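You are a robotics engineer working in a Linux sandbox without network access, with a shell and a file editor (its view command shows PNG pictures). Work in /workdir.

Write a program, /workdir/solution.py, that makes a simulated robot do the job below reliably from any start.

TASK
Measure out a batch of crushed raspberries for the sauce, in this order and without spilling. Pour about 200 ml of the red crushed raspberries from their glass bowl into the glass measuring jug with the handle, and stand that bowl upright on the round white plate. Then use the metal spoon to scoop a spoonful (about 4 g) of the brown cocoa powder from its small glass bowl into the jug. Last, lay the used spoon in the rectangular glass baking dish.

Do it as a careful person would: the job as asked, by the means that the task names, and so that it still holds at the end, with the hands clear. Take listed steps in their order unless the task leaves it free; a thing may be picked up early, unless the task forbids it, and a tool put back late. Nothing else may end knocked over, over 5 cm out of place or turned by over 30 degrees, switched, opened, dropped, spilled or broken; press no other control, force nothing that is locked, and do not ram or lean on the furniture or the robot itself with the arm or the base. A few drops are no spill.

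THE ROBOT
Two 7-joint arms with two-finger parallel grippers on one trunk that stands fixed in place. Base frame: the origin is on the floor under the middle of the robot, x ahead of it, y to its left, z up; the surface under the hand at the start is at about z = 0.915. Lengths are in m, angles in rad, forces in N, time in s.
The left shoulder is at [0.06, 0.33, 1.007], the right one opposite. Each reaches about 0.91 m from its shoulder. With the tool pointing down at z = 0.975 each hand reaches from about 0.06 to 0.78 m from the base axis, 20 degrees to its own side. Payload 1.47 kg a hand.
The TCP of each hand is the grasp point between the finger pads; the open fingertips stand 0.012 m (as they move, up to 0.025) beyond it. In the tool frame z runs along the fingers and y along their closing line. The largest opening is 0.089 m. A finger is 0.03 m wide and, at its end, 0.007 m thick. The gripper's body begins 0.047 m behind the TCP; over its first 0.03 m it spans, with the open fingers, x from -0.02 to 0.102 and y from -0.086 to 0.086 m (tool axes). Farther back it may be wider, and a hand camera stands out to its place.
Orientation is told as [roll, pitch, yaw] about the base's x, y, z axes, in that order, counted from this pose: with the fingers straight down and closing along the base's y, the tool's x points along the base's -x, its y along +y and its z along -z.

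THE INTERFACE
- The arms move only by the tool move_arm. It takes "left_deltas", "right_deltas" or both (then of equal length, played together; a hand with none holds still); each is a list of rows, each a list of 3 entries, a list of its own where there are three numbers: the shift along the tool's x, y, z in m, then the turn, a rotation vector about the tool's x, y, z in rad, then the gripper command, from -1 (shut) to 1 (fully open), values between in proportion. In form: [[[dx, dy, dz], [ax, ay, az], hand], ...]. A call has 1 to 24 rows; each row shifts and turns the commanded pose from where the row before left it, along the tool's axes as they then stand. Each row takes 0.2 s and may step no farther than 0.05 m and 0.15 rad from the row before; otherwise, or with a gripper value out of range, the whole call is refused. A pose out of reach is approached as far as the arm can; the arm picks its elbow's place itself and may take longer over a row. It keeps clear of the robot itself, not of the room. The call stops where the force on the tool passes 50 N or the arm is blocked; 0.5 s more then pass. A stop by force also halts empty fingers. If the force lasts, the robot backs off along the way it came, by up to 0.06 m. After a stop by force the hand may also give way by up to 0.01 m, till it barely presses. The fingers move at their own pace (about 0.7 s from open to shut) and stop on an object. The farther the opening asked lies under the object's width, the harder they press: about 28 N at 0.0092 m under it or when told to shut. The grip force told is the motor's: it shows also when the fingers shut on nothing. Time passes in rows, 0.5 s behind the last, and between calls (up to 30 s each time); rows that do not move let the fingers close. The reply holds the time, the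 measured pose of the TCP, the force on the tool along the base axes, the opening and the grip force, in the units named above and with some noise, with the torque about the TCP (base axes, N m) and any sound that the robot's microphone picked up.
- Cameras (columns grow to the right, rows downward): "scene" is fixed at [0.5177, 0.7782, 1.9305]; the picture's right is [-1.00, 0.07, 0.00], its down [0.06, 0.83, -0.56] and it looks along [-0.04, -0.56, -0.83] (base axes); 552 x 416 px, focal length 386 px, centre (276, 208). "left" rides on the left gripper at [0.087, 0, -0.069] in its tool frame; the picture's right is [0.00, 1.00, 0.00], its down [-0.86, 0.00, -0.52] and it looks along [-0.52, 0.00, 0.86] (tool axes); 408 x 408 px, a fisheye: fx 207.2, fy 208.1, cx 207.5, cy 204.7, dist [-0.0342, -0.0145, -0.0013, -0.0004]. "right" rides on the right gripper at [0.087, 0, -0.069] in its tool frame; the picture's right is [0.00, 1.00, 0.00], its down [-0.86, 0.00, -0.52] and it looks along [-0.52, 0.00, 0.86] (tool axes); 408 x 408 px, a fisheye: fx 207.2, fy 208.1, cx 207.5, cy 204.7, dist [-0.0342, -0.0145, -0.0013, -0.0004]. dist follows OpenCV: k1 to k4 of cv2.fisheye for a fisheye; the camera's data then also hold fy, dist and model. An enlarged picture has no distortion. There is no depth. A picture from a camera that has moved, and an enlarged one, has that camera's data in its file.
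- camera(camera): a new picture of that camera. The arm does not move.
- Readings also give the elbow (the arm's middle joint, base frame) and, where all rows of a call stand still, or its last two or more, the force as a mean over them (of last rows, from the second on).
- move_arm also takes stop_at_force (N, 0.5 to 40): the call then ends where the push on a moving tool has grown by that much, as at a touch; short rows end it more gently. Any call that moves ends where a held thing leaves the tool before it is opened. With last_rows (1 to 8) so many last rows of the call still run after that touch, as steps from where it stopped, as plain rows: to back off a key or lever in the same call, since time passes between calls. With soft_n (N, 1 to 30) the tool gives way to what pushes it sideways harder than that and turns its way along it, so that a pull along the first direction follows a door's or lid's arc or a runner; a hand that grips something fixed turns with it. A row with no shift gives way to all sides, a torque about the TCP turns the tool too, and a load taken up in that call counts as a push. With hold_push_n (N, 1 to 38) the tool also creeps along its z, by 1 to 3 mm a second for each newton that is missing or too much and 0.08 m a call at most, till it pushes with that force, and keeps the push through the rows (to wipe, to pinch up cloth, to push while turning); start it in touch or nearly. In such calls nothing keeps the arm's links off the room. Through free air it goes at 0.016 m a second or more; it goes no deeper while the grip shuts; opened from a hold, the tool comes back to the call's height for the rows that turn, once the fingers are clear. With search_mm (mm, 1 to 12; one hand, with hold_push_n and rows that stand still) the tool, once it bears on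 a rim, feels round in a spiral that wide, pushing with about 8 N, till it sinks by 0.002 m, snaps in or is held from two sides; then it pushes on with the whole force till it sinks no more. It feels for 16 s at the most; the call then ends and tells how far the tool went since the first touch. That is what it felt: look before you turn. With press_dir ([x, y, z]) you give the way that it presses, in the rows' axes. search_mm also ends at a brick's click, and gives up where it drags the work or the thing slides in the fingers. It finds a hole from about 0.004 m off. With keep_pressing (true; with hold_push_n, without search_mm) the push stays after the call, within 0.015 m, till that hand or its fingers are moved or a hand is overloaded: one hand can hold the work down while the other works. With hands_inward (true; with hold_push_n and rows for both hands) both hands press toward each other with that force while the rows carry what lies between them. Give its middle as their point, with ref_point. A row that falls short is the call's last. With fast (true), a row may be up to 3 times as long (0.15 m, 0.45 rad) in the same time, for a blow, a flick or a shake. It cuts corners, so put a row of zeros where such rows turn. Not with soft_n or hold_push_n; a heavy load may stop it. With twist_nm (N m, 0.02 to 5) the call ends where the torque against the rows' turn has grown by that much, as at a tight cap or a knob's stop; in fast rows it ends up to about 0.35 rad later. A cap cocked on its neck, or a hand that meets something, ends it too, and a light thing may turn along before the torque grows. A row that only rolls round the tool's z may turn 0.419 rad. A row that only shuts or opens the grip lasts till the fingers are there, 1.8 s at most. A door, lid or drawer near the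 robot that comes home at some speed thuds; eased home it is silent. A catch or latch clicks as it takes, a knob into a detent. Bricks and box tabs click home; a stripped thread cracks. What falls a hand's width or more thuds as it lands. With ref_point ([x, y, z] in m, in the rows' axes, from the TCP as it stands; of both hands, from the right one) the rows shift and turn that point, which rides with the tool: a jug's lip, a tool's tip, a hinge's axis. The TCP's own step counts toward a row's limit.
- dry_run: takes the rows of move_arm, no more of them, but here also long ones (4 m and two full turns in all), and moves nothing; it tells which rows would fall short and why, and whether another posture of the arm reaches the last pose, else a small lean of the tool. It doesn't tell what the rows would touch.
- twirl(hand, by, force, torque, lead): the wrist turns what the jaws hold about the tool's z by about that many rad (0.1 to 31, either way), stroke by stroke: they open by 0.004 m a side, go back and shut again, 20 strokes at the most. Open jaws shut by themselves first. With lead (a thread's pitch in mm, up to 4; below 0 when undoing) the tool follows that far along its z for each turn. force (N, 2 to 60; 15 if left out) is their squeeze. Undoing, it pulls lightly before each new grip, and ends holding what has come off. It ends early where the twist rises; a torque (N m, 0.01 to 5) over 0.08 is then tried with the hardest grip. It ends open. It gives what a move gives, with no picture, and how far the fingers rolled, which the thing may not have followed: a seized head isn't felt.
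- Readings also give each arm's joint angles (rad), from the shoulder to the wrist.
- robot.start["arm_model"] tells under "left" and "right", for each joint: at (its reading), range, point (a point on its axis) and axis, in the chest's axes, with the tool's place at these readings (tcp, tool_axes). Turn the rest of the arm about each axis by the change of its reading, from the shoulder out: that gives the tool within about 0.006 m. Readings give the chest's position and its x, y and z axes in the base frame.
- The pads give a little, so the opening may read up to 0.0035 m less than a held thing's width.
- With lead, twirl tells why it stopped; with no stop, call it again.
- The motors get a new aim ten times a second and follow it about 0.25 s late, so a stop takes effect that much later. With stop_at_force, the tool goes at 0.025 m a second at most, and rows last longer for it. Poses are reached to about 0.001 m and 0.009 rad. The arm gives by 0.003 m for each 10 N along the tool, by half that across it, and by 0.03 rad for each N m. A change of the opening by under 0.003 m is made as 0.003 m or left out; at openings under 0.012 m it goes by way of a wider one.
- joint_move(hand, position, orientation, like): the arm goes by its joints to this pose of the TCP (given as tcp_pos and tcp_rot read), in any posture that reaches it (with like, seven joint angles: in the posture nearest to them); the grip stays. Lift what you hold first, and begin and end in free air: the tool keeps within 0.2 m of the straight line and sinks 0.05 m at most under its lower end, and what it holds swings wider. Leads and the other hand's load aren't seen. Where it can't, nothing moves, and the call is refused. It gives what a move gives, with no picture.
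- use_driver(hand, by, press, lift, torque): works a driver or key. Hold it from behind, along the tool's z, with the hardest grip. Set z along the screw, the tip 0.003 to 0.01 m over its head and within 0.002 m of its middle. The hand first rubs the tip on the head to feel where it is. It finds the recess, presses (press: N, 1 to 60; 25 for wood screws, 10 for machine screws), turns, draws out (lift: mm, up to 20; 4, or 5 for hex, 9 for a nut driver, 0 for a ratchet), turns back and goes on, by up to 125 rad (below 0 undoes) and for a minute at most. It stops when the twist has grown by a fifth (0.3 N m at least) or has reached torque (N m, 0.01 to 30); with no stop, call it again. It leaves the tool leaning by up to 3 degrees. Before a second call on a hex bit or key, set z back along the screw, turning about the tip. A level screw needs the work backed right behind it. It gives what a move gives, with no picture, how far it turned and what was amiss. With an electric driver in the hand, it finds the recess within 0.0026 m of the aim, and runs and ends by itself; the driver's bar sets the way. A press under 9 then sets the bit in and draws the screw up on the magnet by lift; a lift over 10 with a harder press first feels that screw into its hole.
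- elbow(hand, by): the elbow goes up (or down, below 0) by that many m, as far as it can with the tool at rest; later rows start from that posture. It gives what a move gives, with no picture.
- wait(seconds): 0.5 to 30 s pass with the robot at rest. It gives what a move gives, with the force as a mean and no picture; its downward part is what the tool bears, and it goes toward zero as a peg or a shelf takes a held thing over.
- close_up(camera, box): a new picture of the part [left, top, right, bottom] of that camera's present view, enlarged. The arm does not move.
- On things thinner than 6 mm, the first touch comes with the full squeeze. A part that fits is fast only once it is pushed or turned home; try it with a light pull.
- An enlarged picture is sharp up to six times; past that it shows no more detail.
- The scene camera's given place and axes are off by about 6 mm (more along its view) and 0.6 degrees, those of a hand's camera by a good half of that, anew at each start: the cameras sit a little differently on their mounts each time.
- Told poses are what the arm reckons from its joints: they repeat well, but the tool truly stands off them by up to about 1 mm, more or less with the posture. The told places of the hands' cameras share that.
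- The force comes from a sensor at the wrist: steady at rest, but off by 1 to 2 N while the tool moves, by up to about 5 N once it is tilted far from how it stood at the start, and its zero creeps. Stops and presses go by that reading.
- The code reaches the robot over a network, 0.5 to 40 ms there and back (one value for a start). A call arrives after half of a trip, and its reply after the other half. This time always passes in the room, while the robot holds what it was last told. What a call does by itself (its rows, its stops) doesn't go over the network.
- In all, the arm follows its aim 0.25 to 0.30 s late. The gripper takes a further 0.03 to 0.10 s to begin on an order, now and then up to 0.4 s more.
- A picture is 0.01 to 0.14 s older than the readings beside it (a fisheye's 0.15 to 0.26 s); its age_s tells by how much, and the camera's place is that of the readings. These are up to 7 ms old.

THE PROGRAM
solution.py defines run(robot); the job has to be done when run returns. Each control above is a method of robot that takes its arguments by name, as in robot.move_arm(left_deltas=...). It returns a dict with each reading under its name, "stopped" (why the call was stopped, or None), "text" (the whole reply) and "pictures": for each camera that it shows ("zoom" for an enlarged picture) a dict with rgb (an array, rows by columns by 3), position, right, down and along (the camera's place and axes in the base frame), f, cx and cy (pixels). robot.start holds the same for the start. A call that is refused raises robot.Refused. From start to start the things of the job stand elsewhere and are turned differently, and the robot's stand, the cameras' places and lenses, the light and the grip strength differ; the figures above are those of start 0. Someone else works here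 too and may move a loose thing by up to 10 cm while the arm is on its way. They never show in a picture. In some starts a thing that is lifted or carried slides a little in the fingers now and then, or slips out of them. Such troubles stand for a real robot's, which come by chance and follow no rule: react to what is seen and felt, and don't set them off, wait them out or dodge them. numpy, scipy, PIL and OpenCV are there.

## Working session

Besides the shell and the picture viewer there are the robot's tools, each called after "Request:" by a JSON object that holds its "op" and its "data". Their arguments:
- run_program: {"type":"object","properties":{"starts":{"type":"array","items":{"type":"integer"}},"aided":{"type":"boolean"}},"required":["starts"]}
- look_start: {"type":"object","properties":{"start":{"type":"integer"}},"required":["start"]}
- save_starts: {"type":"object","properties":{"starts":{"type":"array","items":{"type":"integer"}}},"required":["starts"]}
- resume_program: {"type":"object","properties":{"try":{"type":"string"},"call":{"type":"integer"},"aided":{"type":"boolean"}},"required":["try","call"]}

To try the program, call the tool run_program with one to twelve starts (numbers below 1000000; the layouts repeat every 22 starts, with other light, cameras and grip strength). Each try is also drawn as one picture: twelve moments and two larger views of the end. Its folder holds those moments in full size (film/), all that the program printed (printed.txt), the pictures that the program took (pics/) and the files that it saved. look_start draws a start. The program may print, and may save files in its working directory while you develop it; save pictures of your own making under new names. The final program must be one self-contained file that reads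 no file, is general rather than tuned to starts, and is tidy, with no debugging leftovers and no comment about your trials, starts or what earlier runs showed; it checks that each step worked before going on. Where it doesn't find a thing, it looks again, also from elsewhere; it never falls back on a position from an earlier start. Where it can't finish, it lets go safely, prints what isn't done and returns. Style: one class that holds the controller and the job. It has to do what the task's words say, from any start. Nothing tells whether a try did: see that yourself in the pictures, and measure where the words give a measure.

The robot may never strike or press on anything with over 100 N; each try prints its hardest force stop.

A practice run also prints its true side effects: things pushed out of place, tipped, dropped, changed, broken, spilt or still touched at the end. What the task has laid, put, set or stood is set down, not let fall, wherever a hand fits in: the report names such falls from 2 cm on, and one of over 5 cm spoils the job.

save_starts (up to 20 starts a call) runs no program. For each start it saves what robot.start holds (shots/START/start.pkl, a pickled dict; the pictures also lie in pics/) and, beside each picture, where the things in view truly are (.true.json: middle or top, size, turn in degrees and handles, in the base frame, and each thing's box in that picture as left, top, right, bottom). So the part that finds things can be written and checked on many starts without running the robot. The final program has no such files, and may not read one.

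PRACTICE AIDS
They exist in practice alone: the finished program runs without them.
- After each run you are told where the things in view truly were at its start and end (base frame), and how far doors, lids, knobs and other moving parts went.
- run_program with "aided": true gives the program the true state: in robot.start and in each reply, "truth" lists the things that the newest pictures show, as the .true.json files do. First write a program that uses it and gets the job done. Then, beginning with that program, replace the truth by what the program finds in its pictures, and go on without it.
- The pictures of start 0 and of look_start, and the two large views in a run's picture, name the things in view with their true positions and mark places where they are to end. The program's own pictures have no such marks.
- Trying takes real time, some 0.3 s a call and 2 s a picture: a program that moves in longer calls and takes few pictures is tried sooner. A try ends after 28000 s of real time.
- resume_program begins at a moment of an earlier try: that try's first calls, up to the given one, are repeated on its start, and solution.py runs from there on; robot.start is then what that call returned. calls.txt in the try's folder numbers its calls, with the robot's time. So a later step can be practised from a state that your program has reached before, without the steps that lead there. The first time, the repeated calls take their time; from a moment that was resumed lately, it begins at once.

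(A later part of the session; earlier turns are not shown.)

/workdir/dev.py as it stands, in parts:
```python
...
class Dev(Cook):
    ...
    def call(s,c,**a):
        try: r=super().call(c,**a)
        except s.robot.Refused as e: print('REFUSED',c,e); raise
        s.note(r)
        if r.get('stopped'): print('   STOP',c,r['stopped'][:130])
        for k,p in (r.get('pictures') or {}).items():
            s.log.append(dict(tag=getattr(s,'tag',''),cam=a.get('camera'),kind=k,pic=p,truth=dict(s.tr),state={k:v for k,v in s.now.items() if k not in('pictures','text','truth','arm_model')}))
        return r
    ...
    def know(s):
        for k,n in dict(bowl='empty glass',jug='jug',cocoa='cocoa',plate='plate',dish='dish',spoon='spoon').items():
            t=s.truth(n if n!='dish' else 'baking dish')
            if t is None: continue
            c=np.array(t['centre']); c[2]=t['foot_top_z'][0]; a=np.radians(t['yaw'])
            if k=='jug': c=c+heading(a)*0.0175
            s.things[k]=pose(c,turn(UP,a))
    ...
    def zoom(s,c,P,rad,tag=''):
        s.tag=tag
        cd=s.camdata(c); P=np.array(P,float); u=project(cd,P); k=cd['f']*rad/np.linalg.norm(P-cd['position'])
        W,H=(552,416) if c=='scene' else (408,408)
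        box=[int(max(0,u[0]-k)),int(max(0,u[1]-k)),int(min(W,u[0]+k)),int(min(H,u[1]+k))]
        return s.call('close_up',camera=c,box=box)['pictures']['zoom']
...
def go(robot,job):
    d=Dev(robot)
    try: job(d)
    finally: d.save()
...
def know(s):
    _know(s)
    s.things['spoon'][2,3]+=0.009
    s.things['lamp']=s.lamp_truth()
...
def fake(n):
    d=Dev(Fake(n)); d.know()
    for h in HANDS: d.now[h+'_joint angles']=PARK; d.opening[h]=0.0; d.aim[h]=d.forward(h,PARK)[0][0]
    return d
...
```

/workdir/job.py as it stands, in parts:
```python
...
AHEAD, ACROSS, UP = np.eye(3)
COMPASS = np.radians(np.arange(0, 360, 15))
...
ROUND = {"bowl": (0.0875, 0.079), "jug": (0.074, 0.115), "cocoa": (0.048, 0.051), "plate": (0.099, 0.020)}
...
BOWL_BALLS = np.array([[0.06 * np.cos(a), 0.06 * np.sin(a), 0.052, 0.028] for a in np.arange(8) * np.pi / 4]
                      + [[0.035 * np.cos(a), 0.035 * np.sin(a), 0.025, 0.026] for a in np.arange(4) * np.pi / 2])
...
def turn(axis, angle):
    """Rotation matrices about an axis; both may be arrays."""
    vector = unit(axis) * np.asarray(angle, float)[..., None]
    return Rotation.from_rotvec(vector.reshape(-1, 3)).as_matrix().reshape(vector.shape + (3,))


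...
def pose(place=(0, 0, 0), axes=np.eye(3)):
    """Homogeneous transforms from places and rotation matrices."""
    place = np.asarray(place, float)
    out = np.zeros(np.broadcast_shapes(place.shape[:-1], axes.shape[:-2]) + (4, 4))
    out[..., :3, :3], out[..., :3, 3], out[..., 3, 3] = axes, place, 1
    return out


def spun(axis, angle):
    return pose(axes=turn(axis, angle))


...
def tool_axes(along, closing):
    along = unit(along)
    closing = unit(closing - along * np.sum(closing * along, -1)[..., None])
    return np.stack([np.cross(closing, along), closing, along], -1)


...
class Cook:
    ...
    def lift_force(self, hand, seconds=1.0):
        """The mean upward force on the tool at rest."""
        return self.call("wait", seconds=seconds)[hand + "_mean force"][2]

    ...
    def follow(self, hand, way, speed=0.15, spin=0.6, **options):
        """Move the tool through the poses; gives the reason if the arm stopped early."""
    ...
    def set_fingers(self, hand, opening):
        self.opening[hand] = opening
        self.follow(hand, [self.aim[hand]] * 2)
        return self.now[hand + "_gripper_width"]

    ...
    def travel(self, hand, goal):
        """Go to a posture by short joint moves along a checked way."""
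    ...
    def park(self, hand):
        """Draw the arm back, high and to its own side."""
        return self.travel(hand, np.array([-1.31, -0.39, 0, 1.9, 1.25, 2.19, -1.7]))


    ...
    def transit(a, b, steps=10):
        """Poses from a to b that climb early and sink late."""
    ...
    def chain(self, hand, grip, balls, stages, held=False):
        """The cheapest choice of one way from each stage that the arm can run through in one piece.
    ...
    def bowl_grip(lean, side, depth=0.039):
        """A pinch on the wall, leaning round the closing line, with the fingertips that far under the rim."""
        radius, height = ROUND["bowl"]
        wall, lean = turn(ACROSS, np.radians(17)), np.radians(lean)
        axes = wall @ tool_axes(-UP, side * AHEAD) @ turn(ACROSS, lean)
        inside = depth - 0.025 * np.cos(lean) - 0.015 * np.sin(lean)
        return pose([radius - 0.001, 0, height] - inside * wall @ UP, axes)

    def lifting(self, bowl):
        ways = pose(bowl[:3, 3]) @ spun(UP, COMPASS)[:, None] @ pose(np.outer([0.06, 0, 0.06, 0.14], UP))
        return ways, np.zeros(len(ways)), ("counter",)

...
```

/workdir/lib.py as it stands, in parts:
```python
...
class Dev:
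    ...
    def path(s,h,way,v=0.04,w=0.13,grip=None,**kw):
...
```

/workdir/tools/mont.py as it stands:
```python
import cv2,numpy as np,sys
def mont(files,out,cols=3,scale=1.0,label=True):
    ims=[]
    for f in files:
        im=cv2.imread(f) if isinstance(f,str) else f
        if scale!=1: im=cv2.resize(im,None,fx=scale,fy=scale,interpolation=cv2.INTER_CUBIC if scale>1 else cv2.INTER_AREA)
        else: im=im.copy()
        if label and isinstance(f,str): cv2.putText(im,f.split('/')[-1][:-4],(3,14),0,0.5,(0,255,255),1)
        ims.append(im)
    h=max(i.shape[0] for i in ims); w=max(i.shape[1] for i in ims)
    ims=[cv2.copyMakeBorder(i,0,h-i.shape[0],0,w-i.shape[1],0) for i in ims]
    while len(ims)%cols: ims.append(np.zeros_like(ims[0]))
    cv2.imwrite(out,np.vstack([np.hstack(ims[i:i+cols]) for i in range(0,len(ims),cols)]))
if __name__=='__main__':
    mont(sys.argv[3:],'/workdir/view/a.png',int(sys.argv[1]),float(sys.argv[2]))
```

```bash
cd /workdir; for s in 110 115; do grep -v STOP runs/020_start$s/printed.txt; done; python3 tools/mont.py 6 0.8 $(ls runs/020_start110/pics/*.png | grep -v /000_)
```

```text
  0 0.04 shut: t=17.1 W=-0.05 w=0.0074 gf=20.9 tilt=1 d=[ 1. -1.  2.]
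  0 0.04 lift: t=19.7 W=8.46 w=0.0082 gf=20.7 tilt=1 d=[ 0. -2.  1.]
  0 0.04 moved: t=23.8 W=8.25 w=0.0082 gf=20.7 tilt=1 d=[ 1. -2.  1.]
  0 0.044 shut: t=36.2 W=0.06 w=0.0082 gf=21.4 tilt=0 d=[ 0. -2.  2.]
  0 0.044 lift: t=38.6 W=8.21 w=0.0082 gf=20.7 tilt=1 d=[-0. -1.  2.]
  0 0.044 moved: t=42.6 W=8.33 w=0.0082 gf=20.6 tilt=1 d=[ 0. -1.  2.]
  0 0.033 shut: t=55.0 W=-0.03 w=0.0074 gf=20.7 tilt=0 d=[ 1. -1.  2.]
  0 0.033 lift: t=57.5 W=8.36 w=0.0086 gf=20.8 tilt=1 d=[ 0. -1.  0.]
  0 0.033 moved: t=61.5 W=8.36 w=0.009 gf=20.6 tilt=1 d=[ 0. -1. -1.]
  30 0.04 shut: t=74.7 W=-0.05 w=0.0094 gf=20.5 tilt=0 d=[ 1. -0.  2.]
  30 0.04 lift: t=77.1 W=8.35 w=0.0117 gf=21.2 tilt=5 d=[-0.  2. -7.]
  30 0.04 moved: t=81.3 W=8.42 w=0.0117 gf=20.7 tilt=5 d=[-0.  2. -7.]
  30 0.036 shut: t=93.2 W=0.01 w=0.009 gf=20.9 tilt=0 d=[ 1. -1.  1.]
  30 0.036 lift: t=95.6 W=8.21 w=0.0109 gf=20.8 tilt=5 d=[ 1.  2. -7.]
  30 0.036 moved: t=99.6 W=8.10 w=0.0109 gf=21.3 tilt=5 d=[ 0.  1. -8.]
  45 0.04 shut: t=112.0 W=-0.05 w=0.009 gf=21.1 tilt=0 d=[ 1. -1.  2.]
  45 0.04 lift: t=114.6 W=8.36 w=0.0109 gf=21.2 tilt=8 d=[ 2.  2. -9.]
  45 0.04 moved: t=118.7 W=8.08 w=0.0109 gf=21.3 tilt=7 d=[ 2.  2. -9.]
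  45 0.036 shut: t=130.7 W=-0.17 w=0.0082 gf=20.9 tilt=0 d=[ 1. -0.  2.]
  45 0.036 lift: t=133.2 W=8.44 w=0.0097 gf=21.3 tilt=7 d=[ 2.  3. -8.]
  45 0.036 moved: t=137.3 W=8.37 w=0.0097 gf=21.1 tilt=6 d=[ 1.  3. -8.]
  0 0.04 shut: t=150.9 W=0.03 w=0.0062 gf=20.7 tilt=0 d=[ 0. -1.  2.]
  0 0.04 lift: t=153.4 W=8.44 w=0.0062 gf=21.3 tilt=1 d=[ 2. -2.  0.]
  0 0.04 moved: t=157.5 W=8.16 w=0.0062 gf=20.9 tilt=1 d=[ 2. -2.  0.]
  0 0.04 moved: t=161.4 W=8.18 w=0.0062 gf=20.7 tilt=1 d=[ 2. -2. -1.]
  0 0.04 moved: t=166.2 W=8.39 w=0.0062 gf=21.7 tilt=1 d=[ 2. -2. -0.]
  0 0.04 moved: t=170.2 W=8.13 w=0.0062 gf=21.2 tilt=1 d=[ 3. -2.  0.]
  0 0.04 moved: t=174.2 W=8.12 w=0.0062 gf=21.0 tilt=1 d=[ 2. -3. -0.]
  0 0.04 moved: t=178.2 W=8.28 w=0.0062 gf=21.1 tilt=1 d=[ 3. -2. -0.]
  0 0.04 moved: t=182.2 W=8.17 w=0.0062 gf=20.5 tilt=1 d=[ 3. -3. -0.]
  0 0.04 moved: t=186.2 W=8.29 w=0.0062 gf=20.6 tilt=1 d=[ 2. -2. -0.]
  0 0.04 moved: t=190.2 W=8.11 w=0.0062 gf=20.8 tilt=1 d=[ 2. -2. -0.]
  0 0.04 moved: t=194.2 W=8.14 w=0.0062 gf=20.8 tilt=1 d=[ 2. -3. -0.]
  0 0.04 moved: t=198.2 W=8.14 w=0.0055 gf=21.0 tilt=1 d=[ 2. -3. -4.]
  0 0.04 moved: t=202.1 W=8.16 w=0.0055 gf=20.4 tilt=1 d=[ 2. -3. -4.]
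  0 0.04 moved: t=206.1 W=8.25 w=0.0055 gf=19.9 tilt=1 d=[ 2. -3. -4.]
  0 0.04 moved: t=210.1 W=8.30 w=0.0055 gf=20.5 tilt=1 d=[ 2. -3. -3.]
  0 0.04 shut: t=17.1 W=0.05 w=0.0077 gf=26.2 tilt=1 d=[-0. -1.  2.]
  0 0.04 lift: t=19.5 W=8.08 w=0.0079 gf=26.1 tilt=1 d=[-1. -0.  2.]
  0 0.04 moved: t=23.5 W=7.84 w=0.0077 gf=25.9 tilt=1 d=[-0. -1.  2.]
  0 0.044 shut: t=36.0 W=-0.16 w=0.0077 gf=25.7 tilt=0 d=[-0. -0.  2.]
  0 0.044 lift: t=38.4 W=8.20 w=0.0077 gf=25.9 tilt=1 d=[-1. -1.  2.]
  0 0.044 moved: t=42.4 W=8.54 w=0.0077 gf=26.1 tilt=1 d=[-1. -1.  1.]
  0 0.033 shut: t=54.7 W=0.26 w=0.0077 gf=26.3 tilt=0 d=[-2.  0.  3.]
  0 0.033 lift: t=57.0 W=8.54 w=0.0077 gf=25.5 tilt=1 d=[-1. -0.  2.]
  0 0.033 moved: t=61.1 W=8.51 w=0.0077 gf=26.4 tilt=1 d=[-2. -0. -2.]
  30 0.04 shut: t=74.2 W=-0.18 w=0.0092 gf=26.0 tilt=0 d=[ 2. -2.  2.]
  30 0.04 lift: t=77.3 W=8.17 w=0.0112 gf=25.8 tilt=5 d=[ 1.  2. -7.]
  30 0.04 moved: t=81.3 W=8.20 w=0.0117 gf=26.0 tilt=8 d=[  1.   3. -13.]
  30 0.036 shut: t=94.1 W=0.28 w=0.0092 gf=25.5 tilt=0 d=[ 3. -2.  1.]
  30 0.036 lift: t=96.7 W=8.51 w=0.0117 gf=26.1 tilt=7 d=[  2.   2. -10.]
  30 0.036 moved: t=100.8 W=7.65 w=0.0117 gf=26.3 tilt=10 d=[  3.   3. -17.]
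  45 0.04 shut: t=113.0 W=0.51 w=0.0092 gf=25.8 tilt=1 d=[ 4. -2.  3.]
  45 0.04 lift: t=116.2 W=8.66 w=0.0097 gf=25.6 tilt=1 d=[ 4. -2.  2.]
  45 0.04 moved: t=120.2 W=8.65 w=0.0097 gf=25.4 tilt=1 d=[ 3. -2.  2.]
  45 0.036 shut: t=133.7 W=0.16 w=0.0092 gf=25.4 tilt=1 d=[ 3. -1.  2.]
  45 0.036 lift: t=136.0 W=7.13 w=0.0097 gf=26.1 tilt=6 d=[  5.  -2. -18.]
  45 0.036 moved: t=140.1 W=6.19 w=0.0097 gf=26.0 tilt=5 d=[  4.  -2. -20.]
  0 0.04 shut: t=152.3 W=-0.03 w=0.0073 gf=25.7 tilt=0 d=[ 2. -2.  2.]
  0 0.04 lift: t=154.9 W=8.34 w=0.0073 gf=26.1 tilt=0 d=[ 2. -2.  2.]
  0 0.04 moved: t=159.1 W=8.23 w=0.0073 gf=25.5 tilt=1 d=[ 2. -1.  2.]
  0 0.04 moved: t=163.2 W=8.08 w=0.0073 gf=25.9 tilt=1 d=[ 2. -2.  2.]
  0 0.04 moved: t=167.4 W=8.42 w=0.0073 gf=25.5 tilt=1 d=[ 2. -2.  2.]
  0 0.04 moved: t=171.3 W=8.48 w=0.0073 gf=26.0 tilt=1 d=[ 2. -2.  2.]
  0 0.04 moved: t=175.5 W=8.47 w=0.0073 gf=26.3 tilt=1 d=[ 2. -1.  2.]
  0 0.04 moved: t=179.6 W=8.68 w=0.0073 gf=25.5 tilt=1 d=[ 2. -2.  2.]
  0 0.04 moved: t=183.7 W=8.19 w=0.0068 gf=26.1 tilt=1 d=[ 1. -2. -0.]
  0 0.04 moved: t=188.5 W=8.40 w=0.0068 gf=25.2 tilt=1 d=[ 1. -3. -1.]
  0 0.04 moved: t=192.4 W=8.32 w=0.0068 gf=26.2 tilt=1 d=[ 1. -3. -1.]
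  0 0.04 moved: t=196.4 W=8.36 w=0.0068 gf=25.9 tilt=1 d=[ 1. -2. -1.]
  0 0.04 moved: t=200.4 W=8.26 w=0.0068 gf=25.6 tilt=1 d=[ 1. -2. -1.]
  0 0.04 moved: t=204.4 W=7.99 w=0.0068 gf=26.2 tilt=1 d=[ 1. -2. -1.]
  0 0.04 moved: t=208.3 W=8.09 w=0.0068 gf=26.4 tilt=1 d=[ 1. -3. -1.]
  0 0.04 moved: t=212.3 W=8.36 w=0.0059 gf=25.9 tilt=2 d=[ 2. -3. -3.]
```

View /workdir/view/a.png

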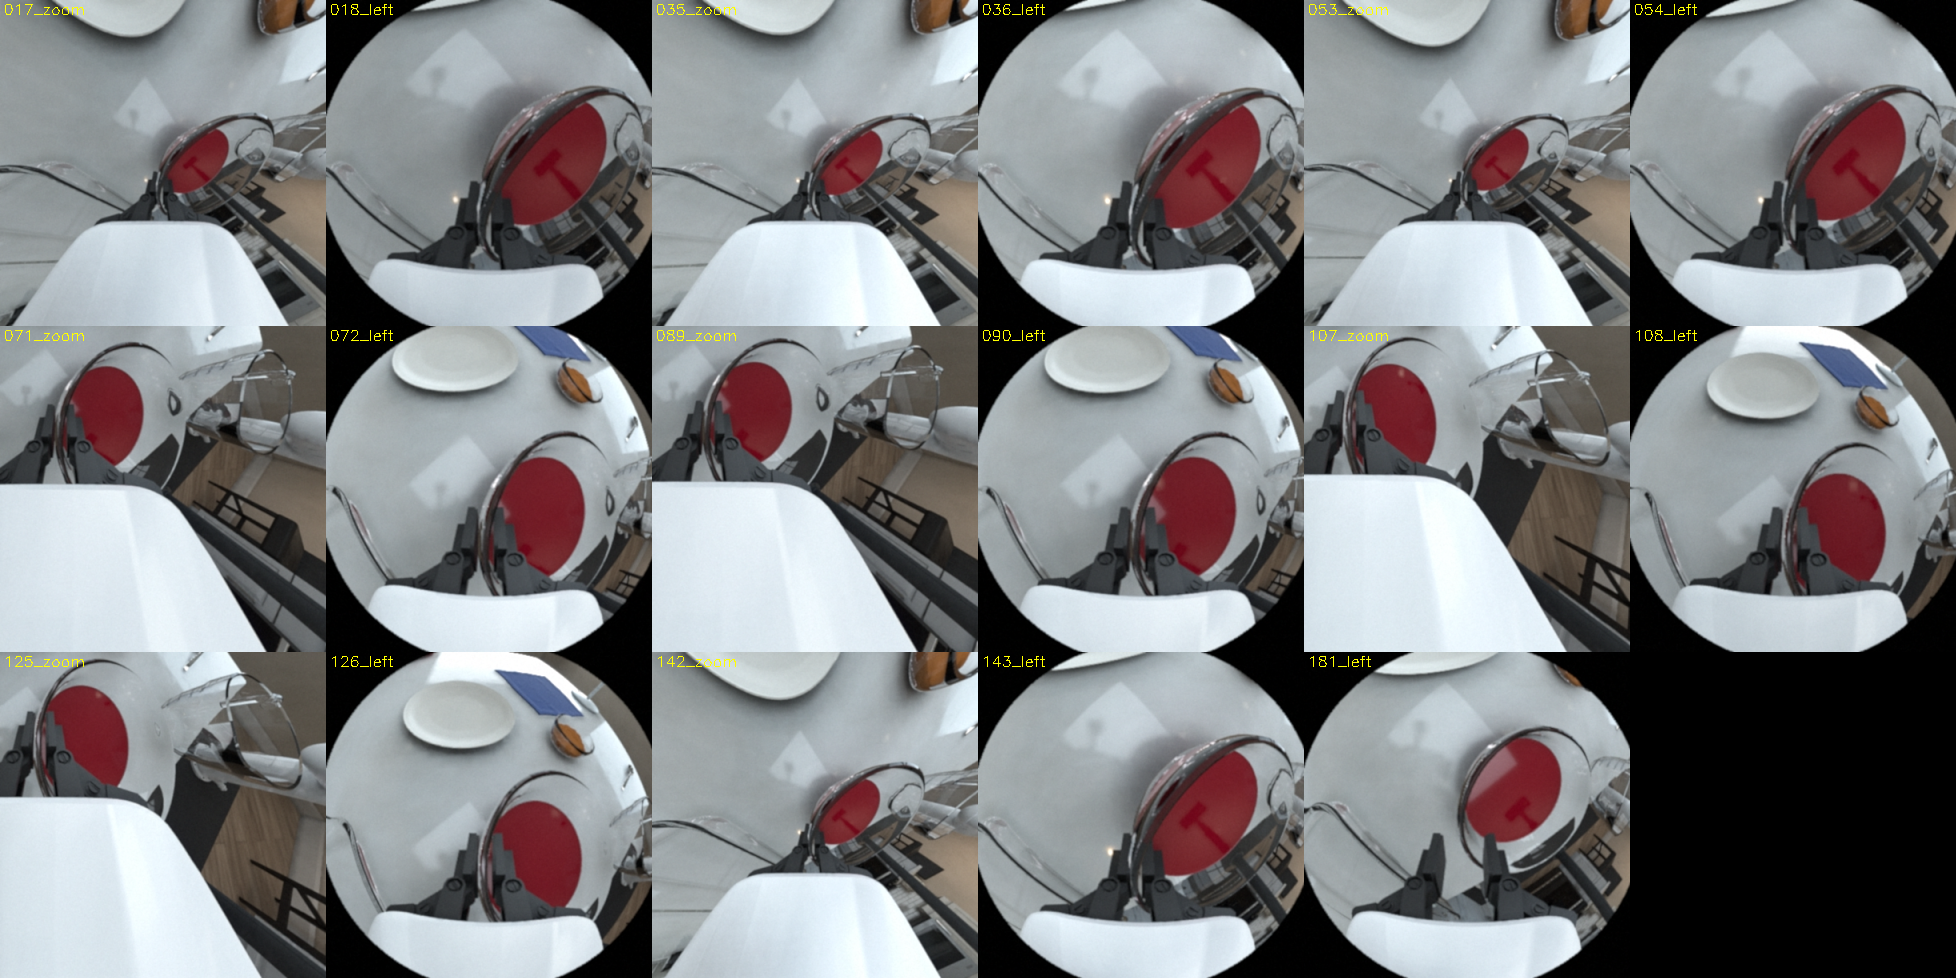

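```bash
cd /workdir; cat > solution.py <<'EOF'
import sys; sys.path.insert(0,'/workdir')
from dev import *
def run(robot): go(robot,job)
def job(d):
    d.know()
    g='left'; d.park('right')
    cocoa=d.robot.start['pictures']['scene']['position'][0]<0.6
    name='cocoa' if cocoa else 'bowl'
    C=d.things.pop(name)[:3,3].copy()
    if cocoa:
        grip=pose([0.0445,0,0.058],turn(ACROSS,0.12)@tool_axes(-UP,-AHEAD)); R,H=0.048,0.051; tl=np.array([0,30,60,90,115]); P=np.array([0.55,0.0,1.1]); balls=BOWL_BALLS*0.55
    else:
        grip=d.bowl_grip(0,-1); R,H=ROUND['bowl']; tl=np.array([0,20,40,48,55]); P=np.array([0.6,0.02,1.1]); balls=BOWL_BALLS
    L=d.lifting(pose(C)); 
    ways=pose(P)@spun(UP,COMPASS)[:,None]@spun(ACROSS,np.radians(tl))@pose([-R,0,-H])@spun(UP,np.pi)
    r=d.chain(g,grip,balls,[L,(ways,np.zeros(24),())]); print(r)
    d.set_fingers(g,0.03); d.travel(g,r[1]); w=L[0][r[2][0]]@grip
    d.follow(g,w[1:2],speed=0.04); d.set_fingers(g,0); d.follow(g,w[2:],speed=0.05)
    w=ways[r[2][1]]@grip
    print(d.follow(g,d.transit(d.aim[g],w[0]),speed=0.06,spin=0.3))
    f0=[d.lift_force(g,3) for _ in range(3)]
    print(d.follow(g,w[1:],spin=0.3 if cocoa else 0.1)); d.call('wait',seconds=6); d.zoom('scene',P-UP*0.06,0.16)
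    print(d.follow(g,w[::-1],spin=0.3))
    d.call('wait',seconds=3)
    f1=[d.lift_force(g,3) for _ in range(3)]
    print(name,f0,f1,np.mean(f1)-np.mean(f0)); d.zoom('scene',P-UP*0.06,0.2)
EOF
```

```text
(no output)
```

Request:
{"op": "run_program", "data": {"starts": [0,113], "aided": true}}

```text
start 0: the program ran to its end; ended at 70 s after 24 calls; force stops 0; side effects: spilled 56 ml or g; cocoa bowl was pushed out of place; cocoa bowl is still touched; something was spilt; picture: runs/021_start0/film.png
truly, at the start (base frame, m): empty glass bowl middle [0.483, 0.183, 0.955], turned 89.0 degrees; glass measuring jug middle [0.384, -0.058, 0.972], turned 85.0 degrees; side plate middle [0.758, 0.149, 0.925], turned 93.0 degrees; spoon middle [0.477, -0.284, 0.924], turned -81.0 degrees; small bowl of cocoa middle [0.631, -0.032, 0.94], turned -6.0 degrees; glass baking dish middle [0.478, 0.482, 0.941], turned -5.0 degrees
truly, at the end (base frame, m): empty glass bowl middle [0.483, 0.183, 0.955], turned 89.0 degrees; glass measuring jug middle [0.384, -0.058, 0.972], turned 85.0 degrees; side plate middle [0.758, 0.149, 0.925], turned 93.0 degrees; spoon middle [0.477, -0.284, 0.924], turned -81.0 degrees; small bowl of cocoa middle [0.572, 0.041, 1.064], turned -64.0 degrees; glass baking dish middle [0.478, 0.482, 0.941], turned -5.0 degrees; dish cloth middle [0.823, -0.138, 0.918], its own corners [[0.934, -0.252, 0.92], [0.939, -0.035, 0.918], [0.719, -0.028, 0.918], [0.714, -0.246, 0.918]], 100% lying open; bowl drawer middle [0.544, -0.155, 0.778], slid to 0.0 (shut 0.0, open 0.39); baking drawer middle [0.544, 0.375, 0.778], slid to 0.0 (shut 0.0, open 0.39)
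truly, parts that move: bowl drawer slides from 0 (shut) to 390 (open) mm: 0 at the start, 0 to 0 on the way, 0 at the end; baking drawer slides from 0 (shut) to 390 (open) mm: 0 at the start, 0 to 0 on the way, 0 at the end
(np.float64(0.3492375888766969), array([0.5104, 0.4984, 0.    , 1.207 , 0.0629, 1.3332, 1.0225]), array([ 8, 16]))
None
None
None
cocoa [-1.76, -1.77, -1.78] [-1.17, -1.16, -1.15] 0.6100000000000003

start 113: the program crashed; ended at 6 s after 4 calls; force stops 0; side effects: none; picture: runs/021_start113/film.png
truly, at the start (base frame, m): empty glass bowl middle [0.45, 0.15, 0.955], turned 90.0 degrees; glass measuring jug middle [0.43, -0.077, 0.972], turned 90.0 degrees; side plate middle [0.754, 0.044, 0.925], turned -91.0 degrees; spoon middle [0.389, -0.3, 0.924], turned 19.0 degrees; small bowl of cocoa middle [0.582, -0.139, 0.94], turned -165.0 degrees; glass baking dish middle [0.608, 0.399, 0.941], turned -174.0 degrees
truly, at the end (base frame, m): empty glass bowl middle [0.45, 0.15, 0.955], turned 90.0 degrees; glass measuring jug middle [0.43, -0.077, 0.972], turned 90.0 degrees; side plate middle [0.754, 0.044, 0.925], turned -91.0 degrees; spoon middle [0.389, -0.3, 0.924], turned 19.0 degrees; small bowl of cocoa middle [0.582, -0.139, 0.94], turned -165.0 degrees; glass baking dish middle [0.608, 0.399, 0.941], turned -174.0 degrees
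None
Traceback (most recent call last):
  File "solution.py", line 3, in run
    def run(robot): go(robot,job)
                    ~~^^^^^^^^^^^
  File "/workdir/dev.py", line 57, in go
    try: job(d)
         ~~~^^^
  File "solution.py", line 17, in job
    d.set_fingers(g,0.03); d.travel(g,r[1]); w=L[0][r[2][0]]@grip
                                      ~^^^
TypeError: 'NoneType' object is not subscriptable
```

```bash
cd /workdir; sed -i 's/P=np.array(\[0.6,0.02,1.1\])/P=np.array([0.52,0.13,1.04])/; s/cocoa=d.robot.start.*/cocoa=False/' solution.py; python3 - <<'EOF'
import sys; sys.path.insert(0,'/workdir')
from dev import *
for n in (3,15,0):
    d=fake(n); g='left'
    C=d.things.pop('bowl')[:3,3].copy()
    grip=d.bowl_grip(0,-1); R,H=ROUND['bowl']; tl=np.array([0,20,40,48,55]); P=np.array([0.52,0.13,1.04]); balls=BOWL_BALLS
    L=d.lifting(pose(C)); 
    ways=pose(P)@spun(UP,COMPASS)[:,None]@spun(ACROSS,np.radians(tl))@pose([-R,0,-H])@spun(UP,np.pi)
    print(d.chain(g,grip,balls,[L,(ways,np.zeros(24),())]))
EOF
```

```text
(np.float64(0.08836230184847878), array([ 0.2523,  0.2864, -0.0003,  1.4421,  0.1451,  1.6722, -1.0612]), array([ 1, 15]))
(np.float64(0.06997321145037189), array([ 0.088 , -0.2963, -0.004 ,  2.1631,  0.3094,  1.2635, -0.0084]), array([ 6, 18]))
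(np.float64(0.05997114131514025), array([ 0.0056, -0.0529, -0.0017,  1.8999,  0.2919,  1.3804, -0.3258]), array([ 5, 17]))
```

Request:
{"op": "run_program", "data": {"starts": [113,0], "aided": true}}

```text
start 113: the program ran to its end; ended at 70 s after 24 calls; force stops 0; side effects: spilled 200 ml or g; spare bowl is still touched; something was spilt; picture: runs/022_start113/film.png
truly, at the start (base frame, m): empty glass bowl middle [0.45, 0.15, 0.955], turned 90.0 degrees; glass measuring jug middle [0.43, -0.077, 0.972], turned 90.0 degrees; side plate middle [0.754, 0.044, 0.925], turned -91.0 degrees; spoon middle [0.389, -0.3, 0.924], turned 19.0 degrees; small bowl of cocoa middle [0.582, -0.139, 0.94], turned -165.0 degrees; glass baking dish middle [0.608, 0.399, 0.941], turned -174.0 degrees
truly, at the end (base frame, m): empty glass bowl middle [0.581, 0.191, 1.004], turned 120.0 degrees; glass measuring jug middle [0.43, -0.077, 0.972], turned 90.0 degrees; side plate middle [0.754, 0.044, 0.925], turned -91.0 degrees; spoon middle [0.389, -0.3, 0.924], turned 19.0 degrees; small bowl of cocoa middle [0.582, -0.139, 0.94], turned -165.0 degrees; glass baking dish middle [0.608, 0.399, 0.941], turned -174.0 degrees; small bowl of pectin middle [0.69, 0.652, 0.945], turned 90.0 degrees; potato masher middle [1.061, 0.152, 0.941], turned 180.0 degrees
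truly, parts that move: baking drawer slides from 0 (shut) to 390 (open) mm: 0 at the start, 0 to 0 on the way, 0 at the end; bowl drawer slides from 0 (shut) to 390 (open) mm: 0 at the start, 0 to 0 on the way, 0 at the end
(np.float64(0.08838136733160253), array([ 0.2523,  0.2867, -0.0003,  1.4416,  0.1451,  1.6723, -1.0611]), array([ 1, 15]))
None
None
None
bowl [-8.25, -8.2, -8.15] [-6.26, -6.23, -6.19] 1.9733333333333345

start 0: the program ran to its end; ended at 70 s after 24 calls; force stops 0; side effects: spilled 199 ml or g; spare bowl is still touched; something was spilt; picture: runs/022_start0/film.png
truly, at the start (base frame, m): empty glass bowl middle [0.483, 0.183, 0.955], turned 89.0 degrees; glass measuring jug middle [0.384, -0.058, 0.972], turned 85.0 degrees; side plate middle [0.758, 0.149, 0.925], turned 93.0 degrees; spoon middle [0.477, -0.284, 0.924], turned -81.0 degrees; small bowl of cocoa middle [0.631, -0.032, 0.94], turned -6.0 degrees; glass baking dish middle [0.478, 0.482, 0.941], turned -5.0 degrees
truly, at the end (base frame, m): empty glass bowl middle [0.541, 0.213, 1.004], turned 88.0 degrees; glass measuring jug middle [0.384, -0.058, 0.972], turned 85.0 degrees; side plate middle [0.758, 0.149, 0.925], turned 93.0 degrees; spoon middle [0.477, -0.284, 0.924], turned -81.0 degrees; small bowl of cocoa middle [0.631, -0.032, 0.94], turned -6.0 degrees; glass baking dish middle [0.478, 0.482, 0.941], turned -5.0 degrees; baking drawer middle [0.544, 0.375, 0.778], slid to 0.0 (shut 0.0, open 0.39)
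truly, parts that move: baking drawer slides from 0 (shut) to 390 (open) mm: 0 at the start, 0 to 0 on the way, 0 at the end
(np.float64(0.05997114131514025), array([ 0.0056, -0.0529, -0.0017,  1.8999,  0.2919,  1.3804, -0.3258]), array([ 5, 17]))
None
None
None
bowl [-8.1, -8.1, -8.12] [-6.34, -6.33, -6.31] 1.7800000000000002
```

```bash
cd /workdir; cat > solution.py <<'EOF'
import sys; sys.path.insert(0,'/workdir')
from dev import *
def run(robot): go(robot,job)
def job(d):
    g='left'; A=d.aim[g]
    def series(tag,n=10): print(tag,round(d.now['clock']),[d.lift_force(g,2.5) for _ in range(n)])
    series('rest',24)
    for k in range(5):
        d.follow(g,[pose(UP*0.03)@A,A],speed=0.05); series('updown',6)
    for k in range(5):
        d.follow(g,[A@spun(AHEAD,0.5),A],spin=0.4); series('tilt',6)
    o=[]
    for k in range(16):
        d.follow(g,[A@spun(AHEAD,0.1),A],spin=0.4); o.append(d.lift_force(g,1))
    print(o); series('rest',24)
EOF
```

```text
(no output)
```

Request:
{"op": "run_program", "data": {"starts": [113,0]}}

```text
start 113: the program ran to its end; ended at 399 s after 150 calls; force stops 0; side effects: none; picture: runs/023_start113/film.png
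truly, at the start (base frame, m): empty glass bowl middle [0.45, 0.15, 0.955], turned 90.0 degrees; glass measuring jug middle [0.43, -0.077, 0.972], turned 90.0 degrees; side plate middle [0.754, 0.044, 0.925], turned -91.0 degrees; spoon middle [0.389, -0.3, 0.924], turned 19.0 degrees; small bowl of cocoa middle [0.582, -0.139, 0.94], turned -165.0 degrees; glass baking dish middle [0.608, 0.399, 0.941], turned -174.0 degrees
truly, at the end (base frame, m): empty glass bowl middle [0.45, 0.15, 0.955], turned 90.0 degrees; glass measuring jug middle [0.43, -0.077, 0.972], turned 90.0 degrees; side plate middle [0.754, 0.044, 0.925], turned -91.0 degrees; spoon middle [0.389, -0.3, 0.924], turned 19.0 degrees; small bowl of cocoa middle [0.582, -0.139, 0.94], turned -165.0 degrees; glass baking dish middle [0.608, 0.399, 0.941], turned -174.0 degrees
rest 0 [0.03, 0.04, 0.05, 0.05, 0.02, 0.0, 0.0, 0.01, 0.03, 0.09, 0.1, 0.12, 0.16, 0.16, 0.14, 0.13, 0.1, 0.1, 0.05, 0.07, 0.09, 0.12, 0.15, 0.2]
updown 74 [0.2, 0.17, 0.12, 0.2, 0.25, 0.25]
updown 94 [0.36, 0.36, 0.3, 0.32, 0.36, 0.34]
updown 114 [0.13, 0.12, 0.06, 0.09, 0.12, 0.14]
updown 134 [0.22, 0.16, 0.18, 0.23, 0.21, 0.21]
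updown 154 [0.24, 0.22, 0.29, 0.29, 0.29, 0.3]
tilt 176 [0.26, 0.25, 0.25, 0.2, 0.22, 0.22]
tilt 197 [0.19, 0.21, 0.26, 0.3, 0.31, 0.35]
tilt 219 [0.45, 0.46, 0.47, 0.47, 0.53, 0.52]
tilt 240 [0.61, 0.62, 0.65, 0.68, 0.68, 0.71]
tilt 262 [0.65, 0.7, 0.69, 0.61, 0.57, 0.59]
[0.54, 0.54, 0.66, 0.49, 0.68, 0.67, 0.55, 0.62, 0.77, 0.63, 0.68, 0.56, 0.66, 0.62, 0.56, 0.61]
rest 326 [0.6, 0.59, 0.6, 0.62, 0.62, 0.68, 0.67, 0.65, 0.68, 0.73, 0.7, 0.65, 0.61, 0.57, 0.59, 0.63, 0.64, 0.66, 0.67, 0.62, 0.59, 0.63, 0.6, 0.57]

start 0: the program ran to its end; ended at 396 s after 150 calls; force stops 0; side effects: none; picture: runs/023_start0/film.png
truly, at the start (base frame, m): empty glass bowl middle [0.483, 0.183, 0.955], turned 89.0 degrees; glass measuring jug middle [0.384, -0.058, 0.972], turned 85.0 degrees; side plate middle [0.758, 0.149, 0.925], turned 93.0 degrees; spoon middle [0.477, -0.284, 0.924], turned -81.0 degrees; small bowl of cocoa middle [0.631, -0.032, 0.94], turned -6.0 degrees; glass baking dish middle [0.478, 0.482, 0.941], turned -5.0 degrees
truly, at the end (base frame, m): empty glass bowl middle [0.483, 0.183, 0.955], turned 89.0 degrees; glass measuring jug middle [0.384, -0.058, 0.972], turned 85.0 degrees; side plate middle [0.758, 0.149, 0.925], turned 93.0 degrees; spoon middle [0.477, -0.284, 0.924], turned -81.0 degrees; small bowl of cocoa middle [0.631, -0.032, 0.94], turned -6.0 degrees; glass baking dish middle [0.478, 0.482, 0.941], turned -5.0 degrees
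rest 0 [0.0, 0.01, 0.0, -0.01, 0.0, -0.01, 0.0, 0.03, 0.02, 0.02, 0.0, 0.0, 0.0, 0.01, 0.02, 0.02, 0.02, 0.0, -0.02, -0.02, -0.02, -0.01, 0.0, 0.01]
updown 74 [0.05, 0.03, 0.03, 0.04, 0.03, 0.03]
updown 94 [0.07, 0.06, 0.05, 0.06, 0.05, 0.07]
updown 114 [-0.03, -0.01, 0.02, 0.02, 0.02, 0.02]
updown 133 [0.15, 0.15, 0.14, 0.13, 0.12, 0.12]
updown 153 [0.03, 0.04, 0.06, 0.07, 0.08, 0.11]
tilt 174 [0.1, 0.07, 0.08, 0.06, 0.05, 0.03]
tilt 196 [-0.04, -0.03, -0.03, -0.05, -0.06, -0.07]
tilt 217 [0.0, 0.0, 0.0, 0.0, 0.01, 0.0]
tilt 238 [0.02, 0.02, 0.03, 0.03, 0.03, 0.02]
tilt 260 [0.03, 0.02, 0.01, 0.04, 0.04, 0.03]
[0.09, -0.12, 0.02, -0.01, 0.07, -0.03, 0.0, 0.03, -0.18, -0.03, -0.04, -0.03, -0.11, -0.15, -0.15, -0.14]
rest 324 [-0.14, -0.14, -0.13, -0.15, -0.14, -0.13, -0.12, -0.12, -0.12, -0.12, -0.1, -0.08, -0.08, -0.11, -0.1, -0.11, -0.08, -0.07, -0.06, -0.07, -0.09, -0.09, -0.07, -0.05]
```

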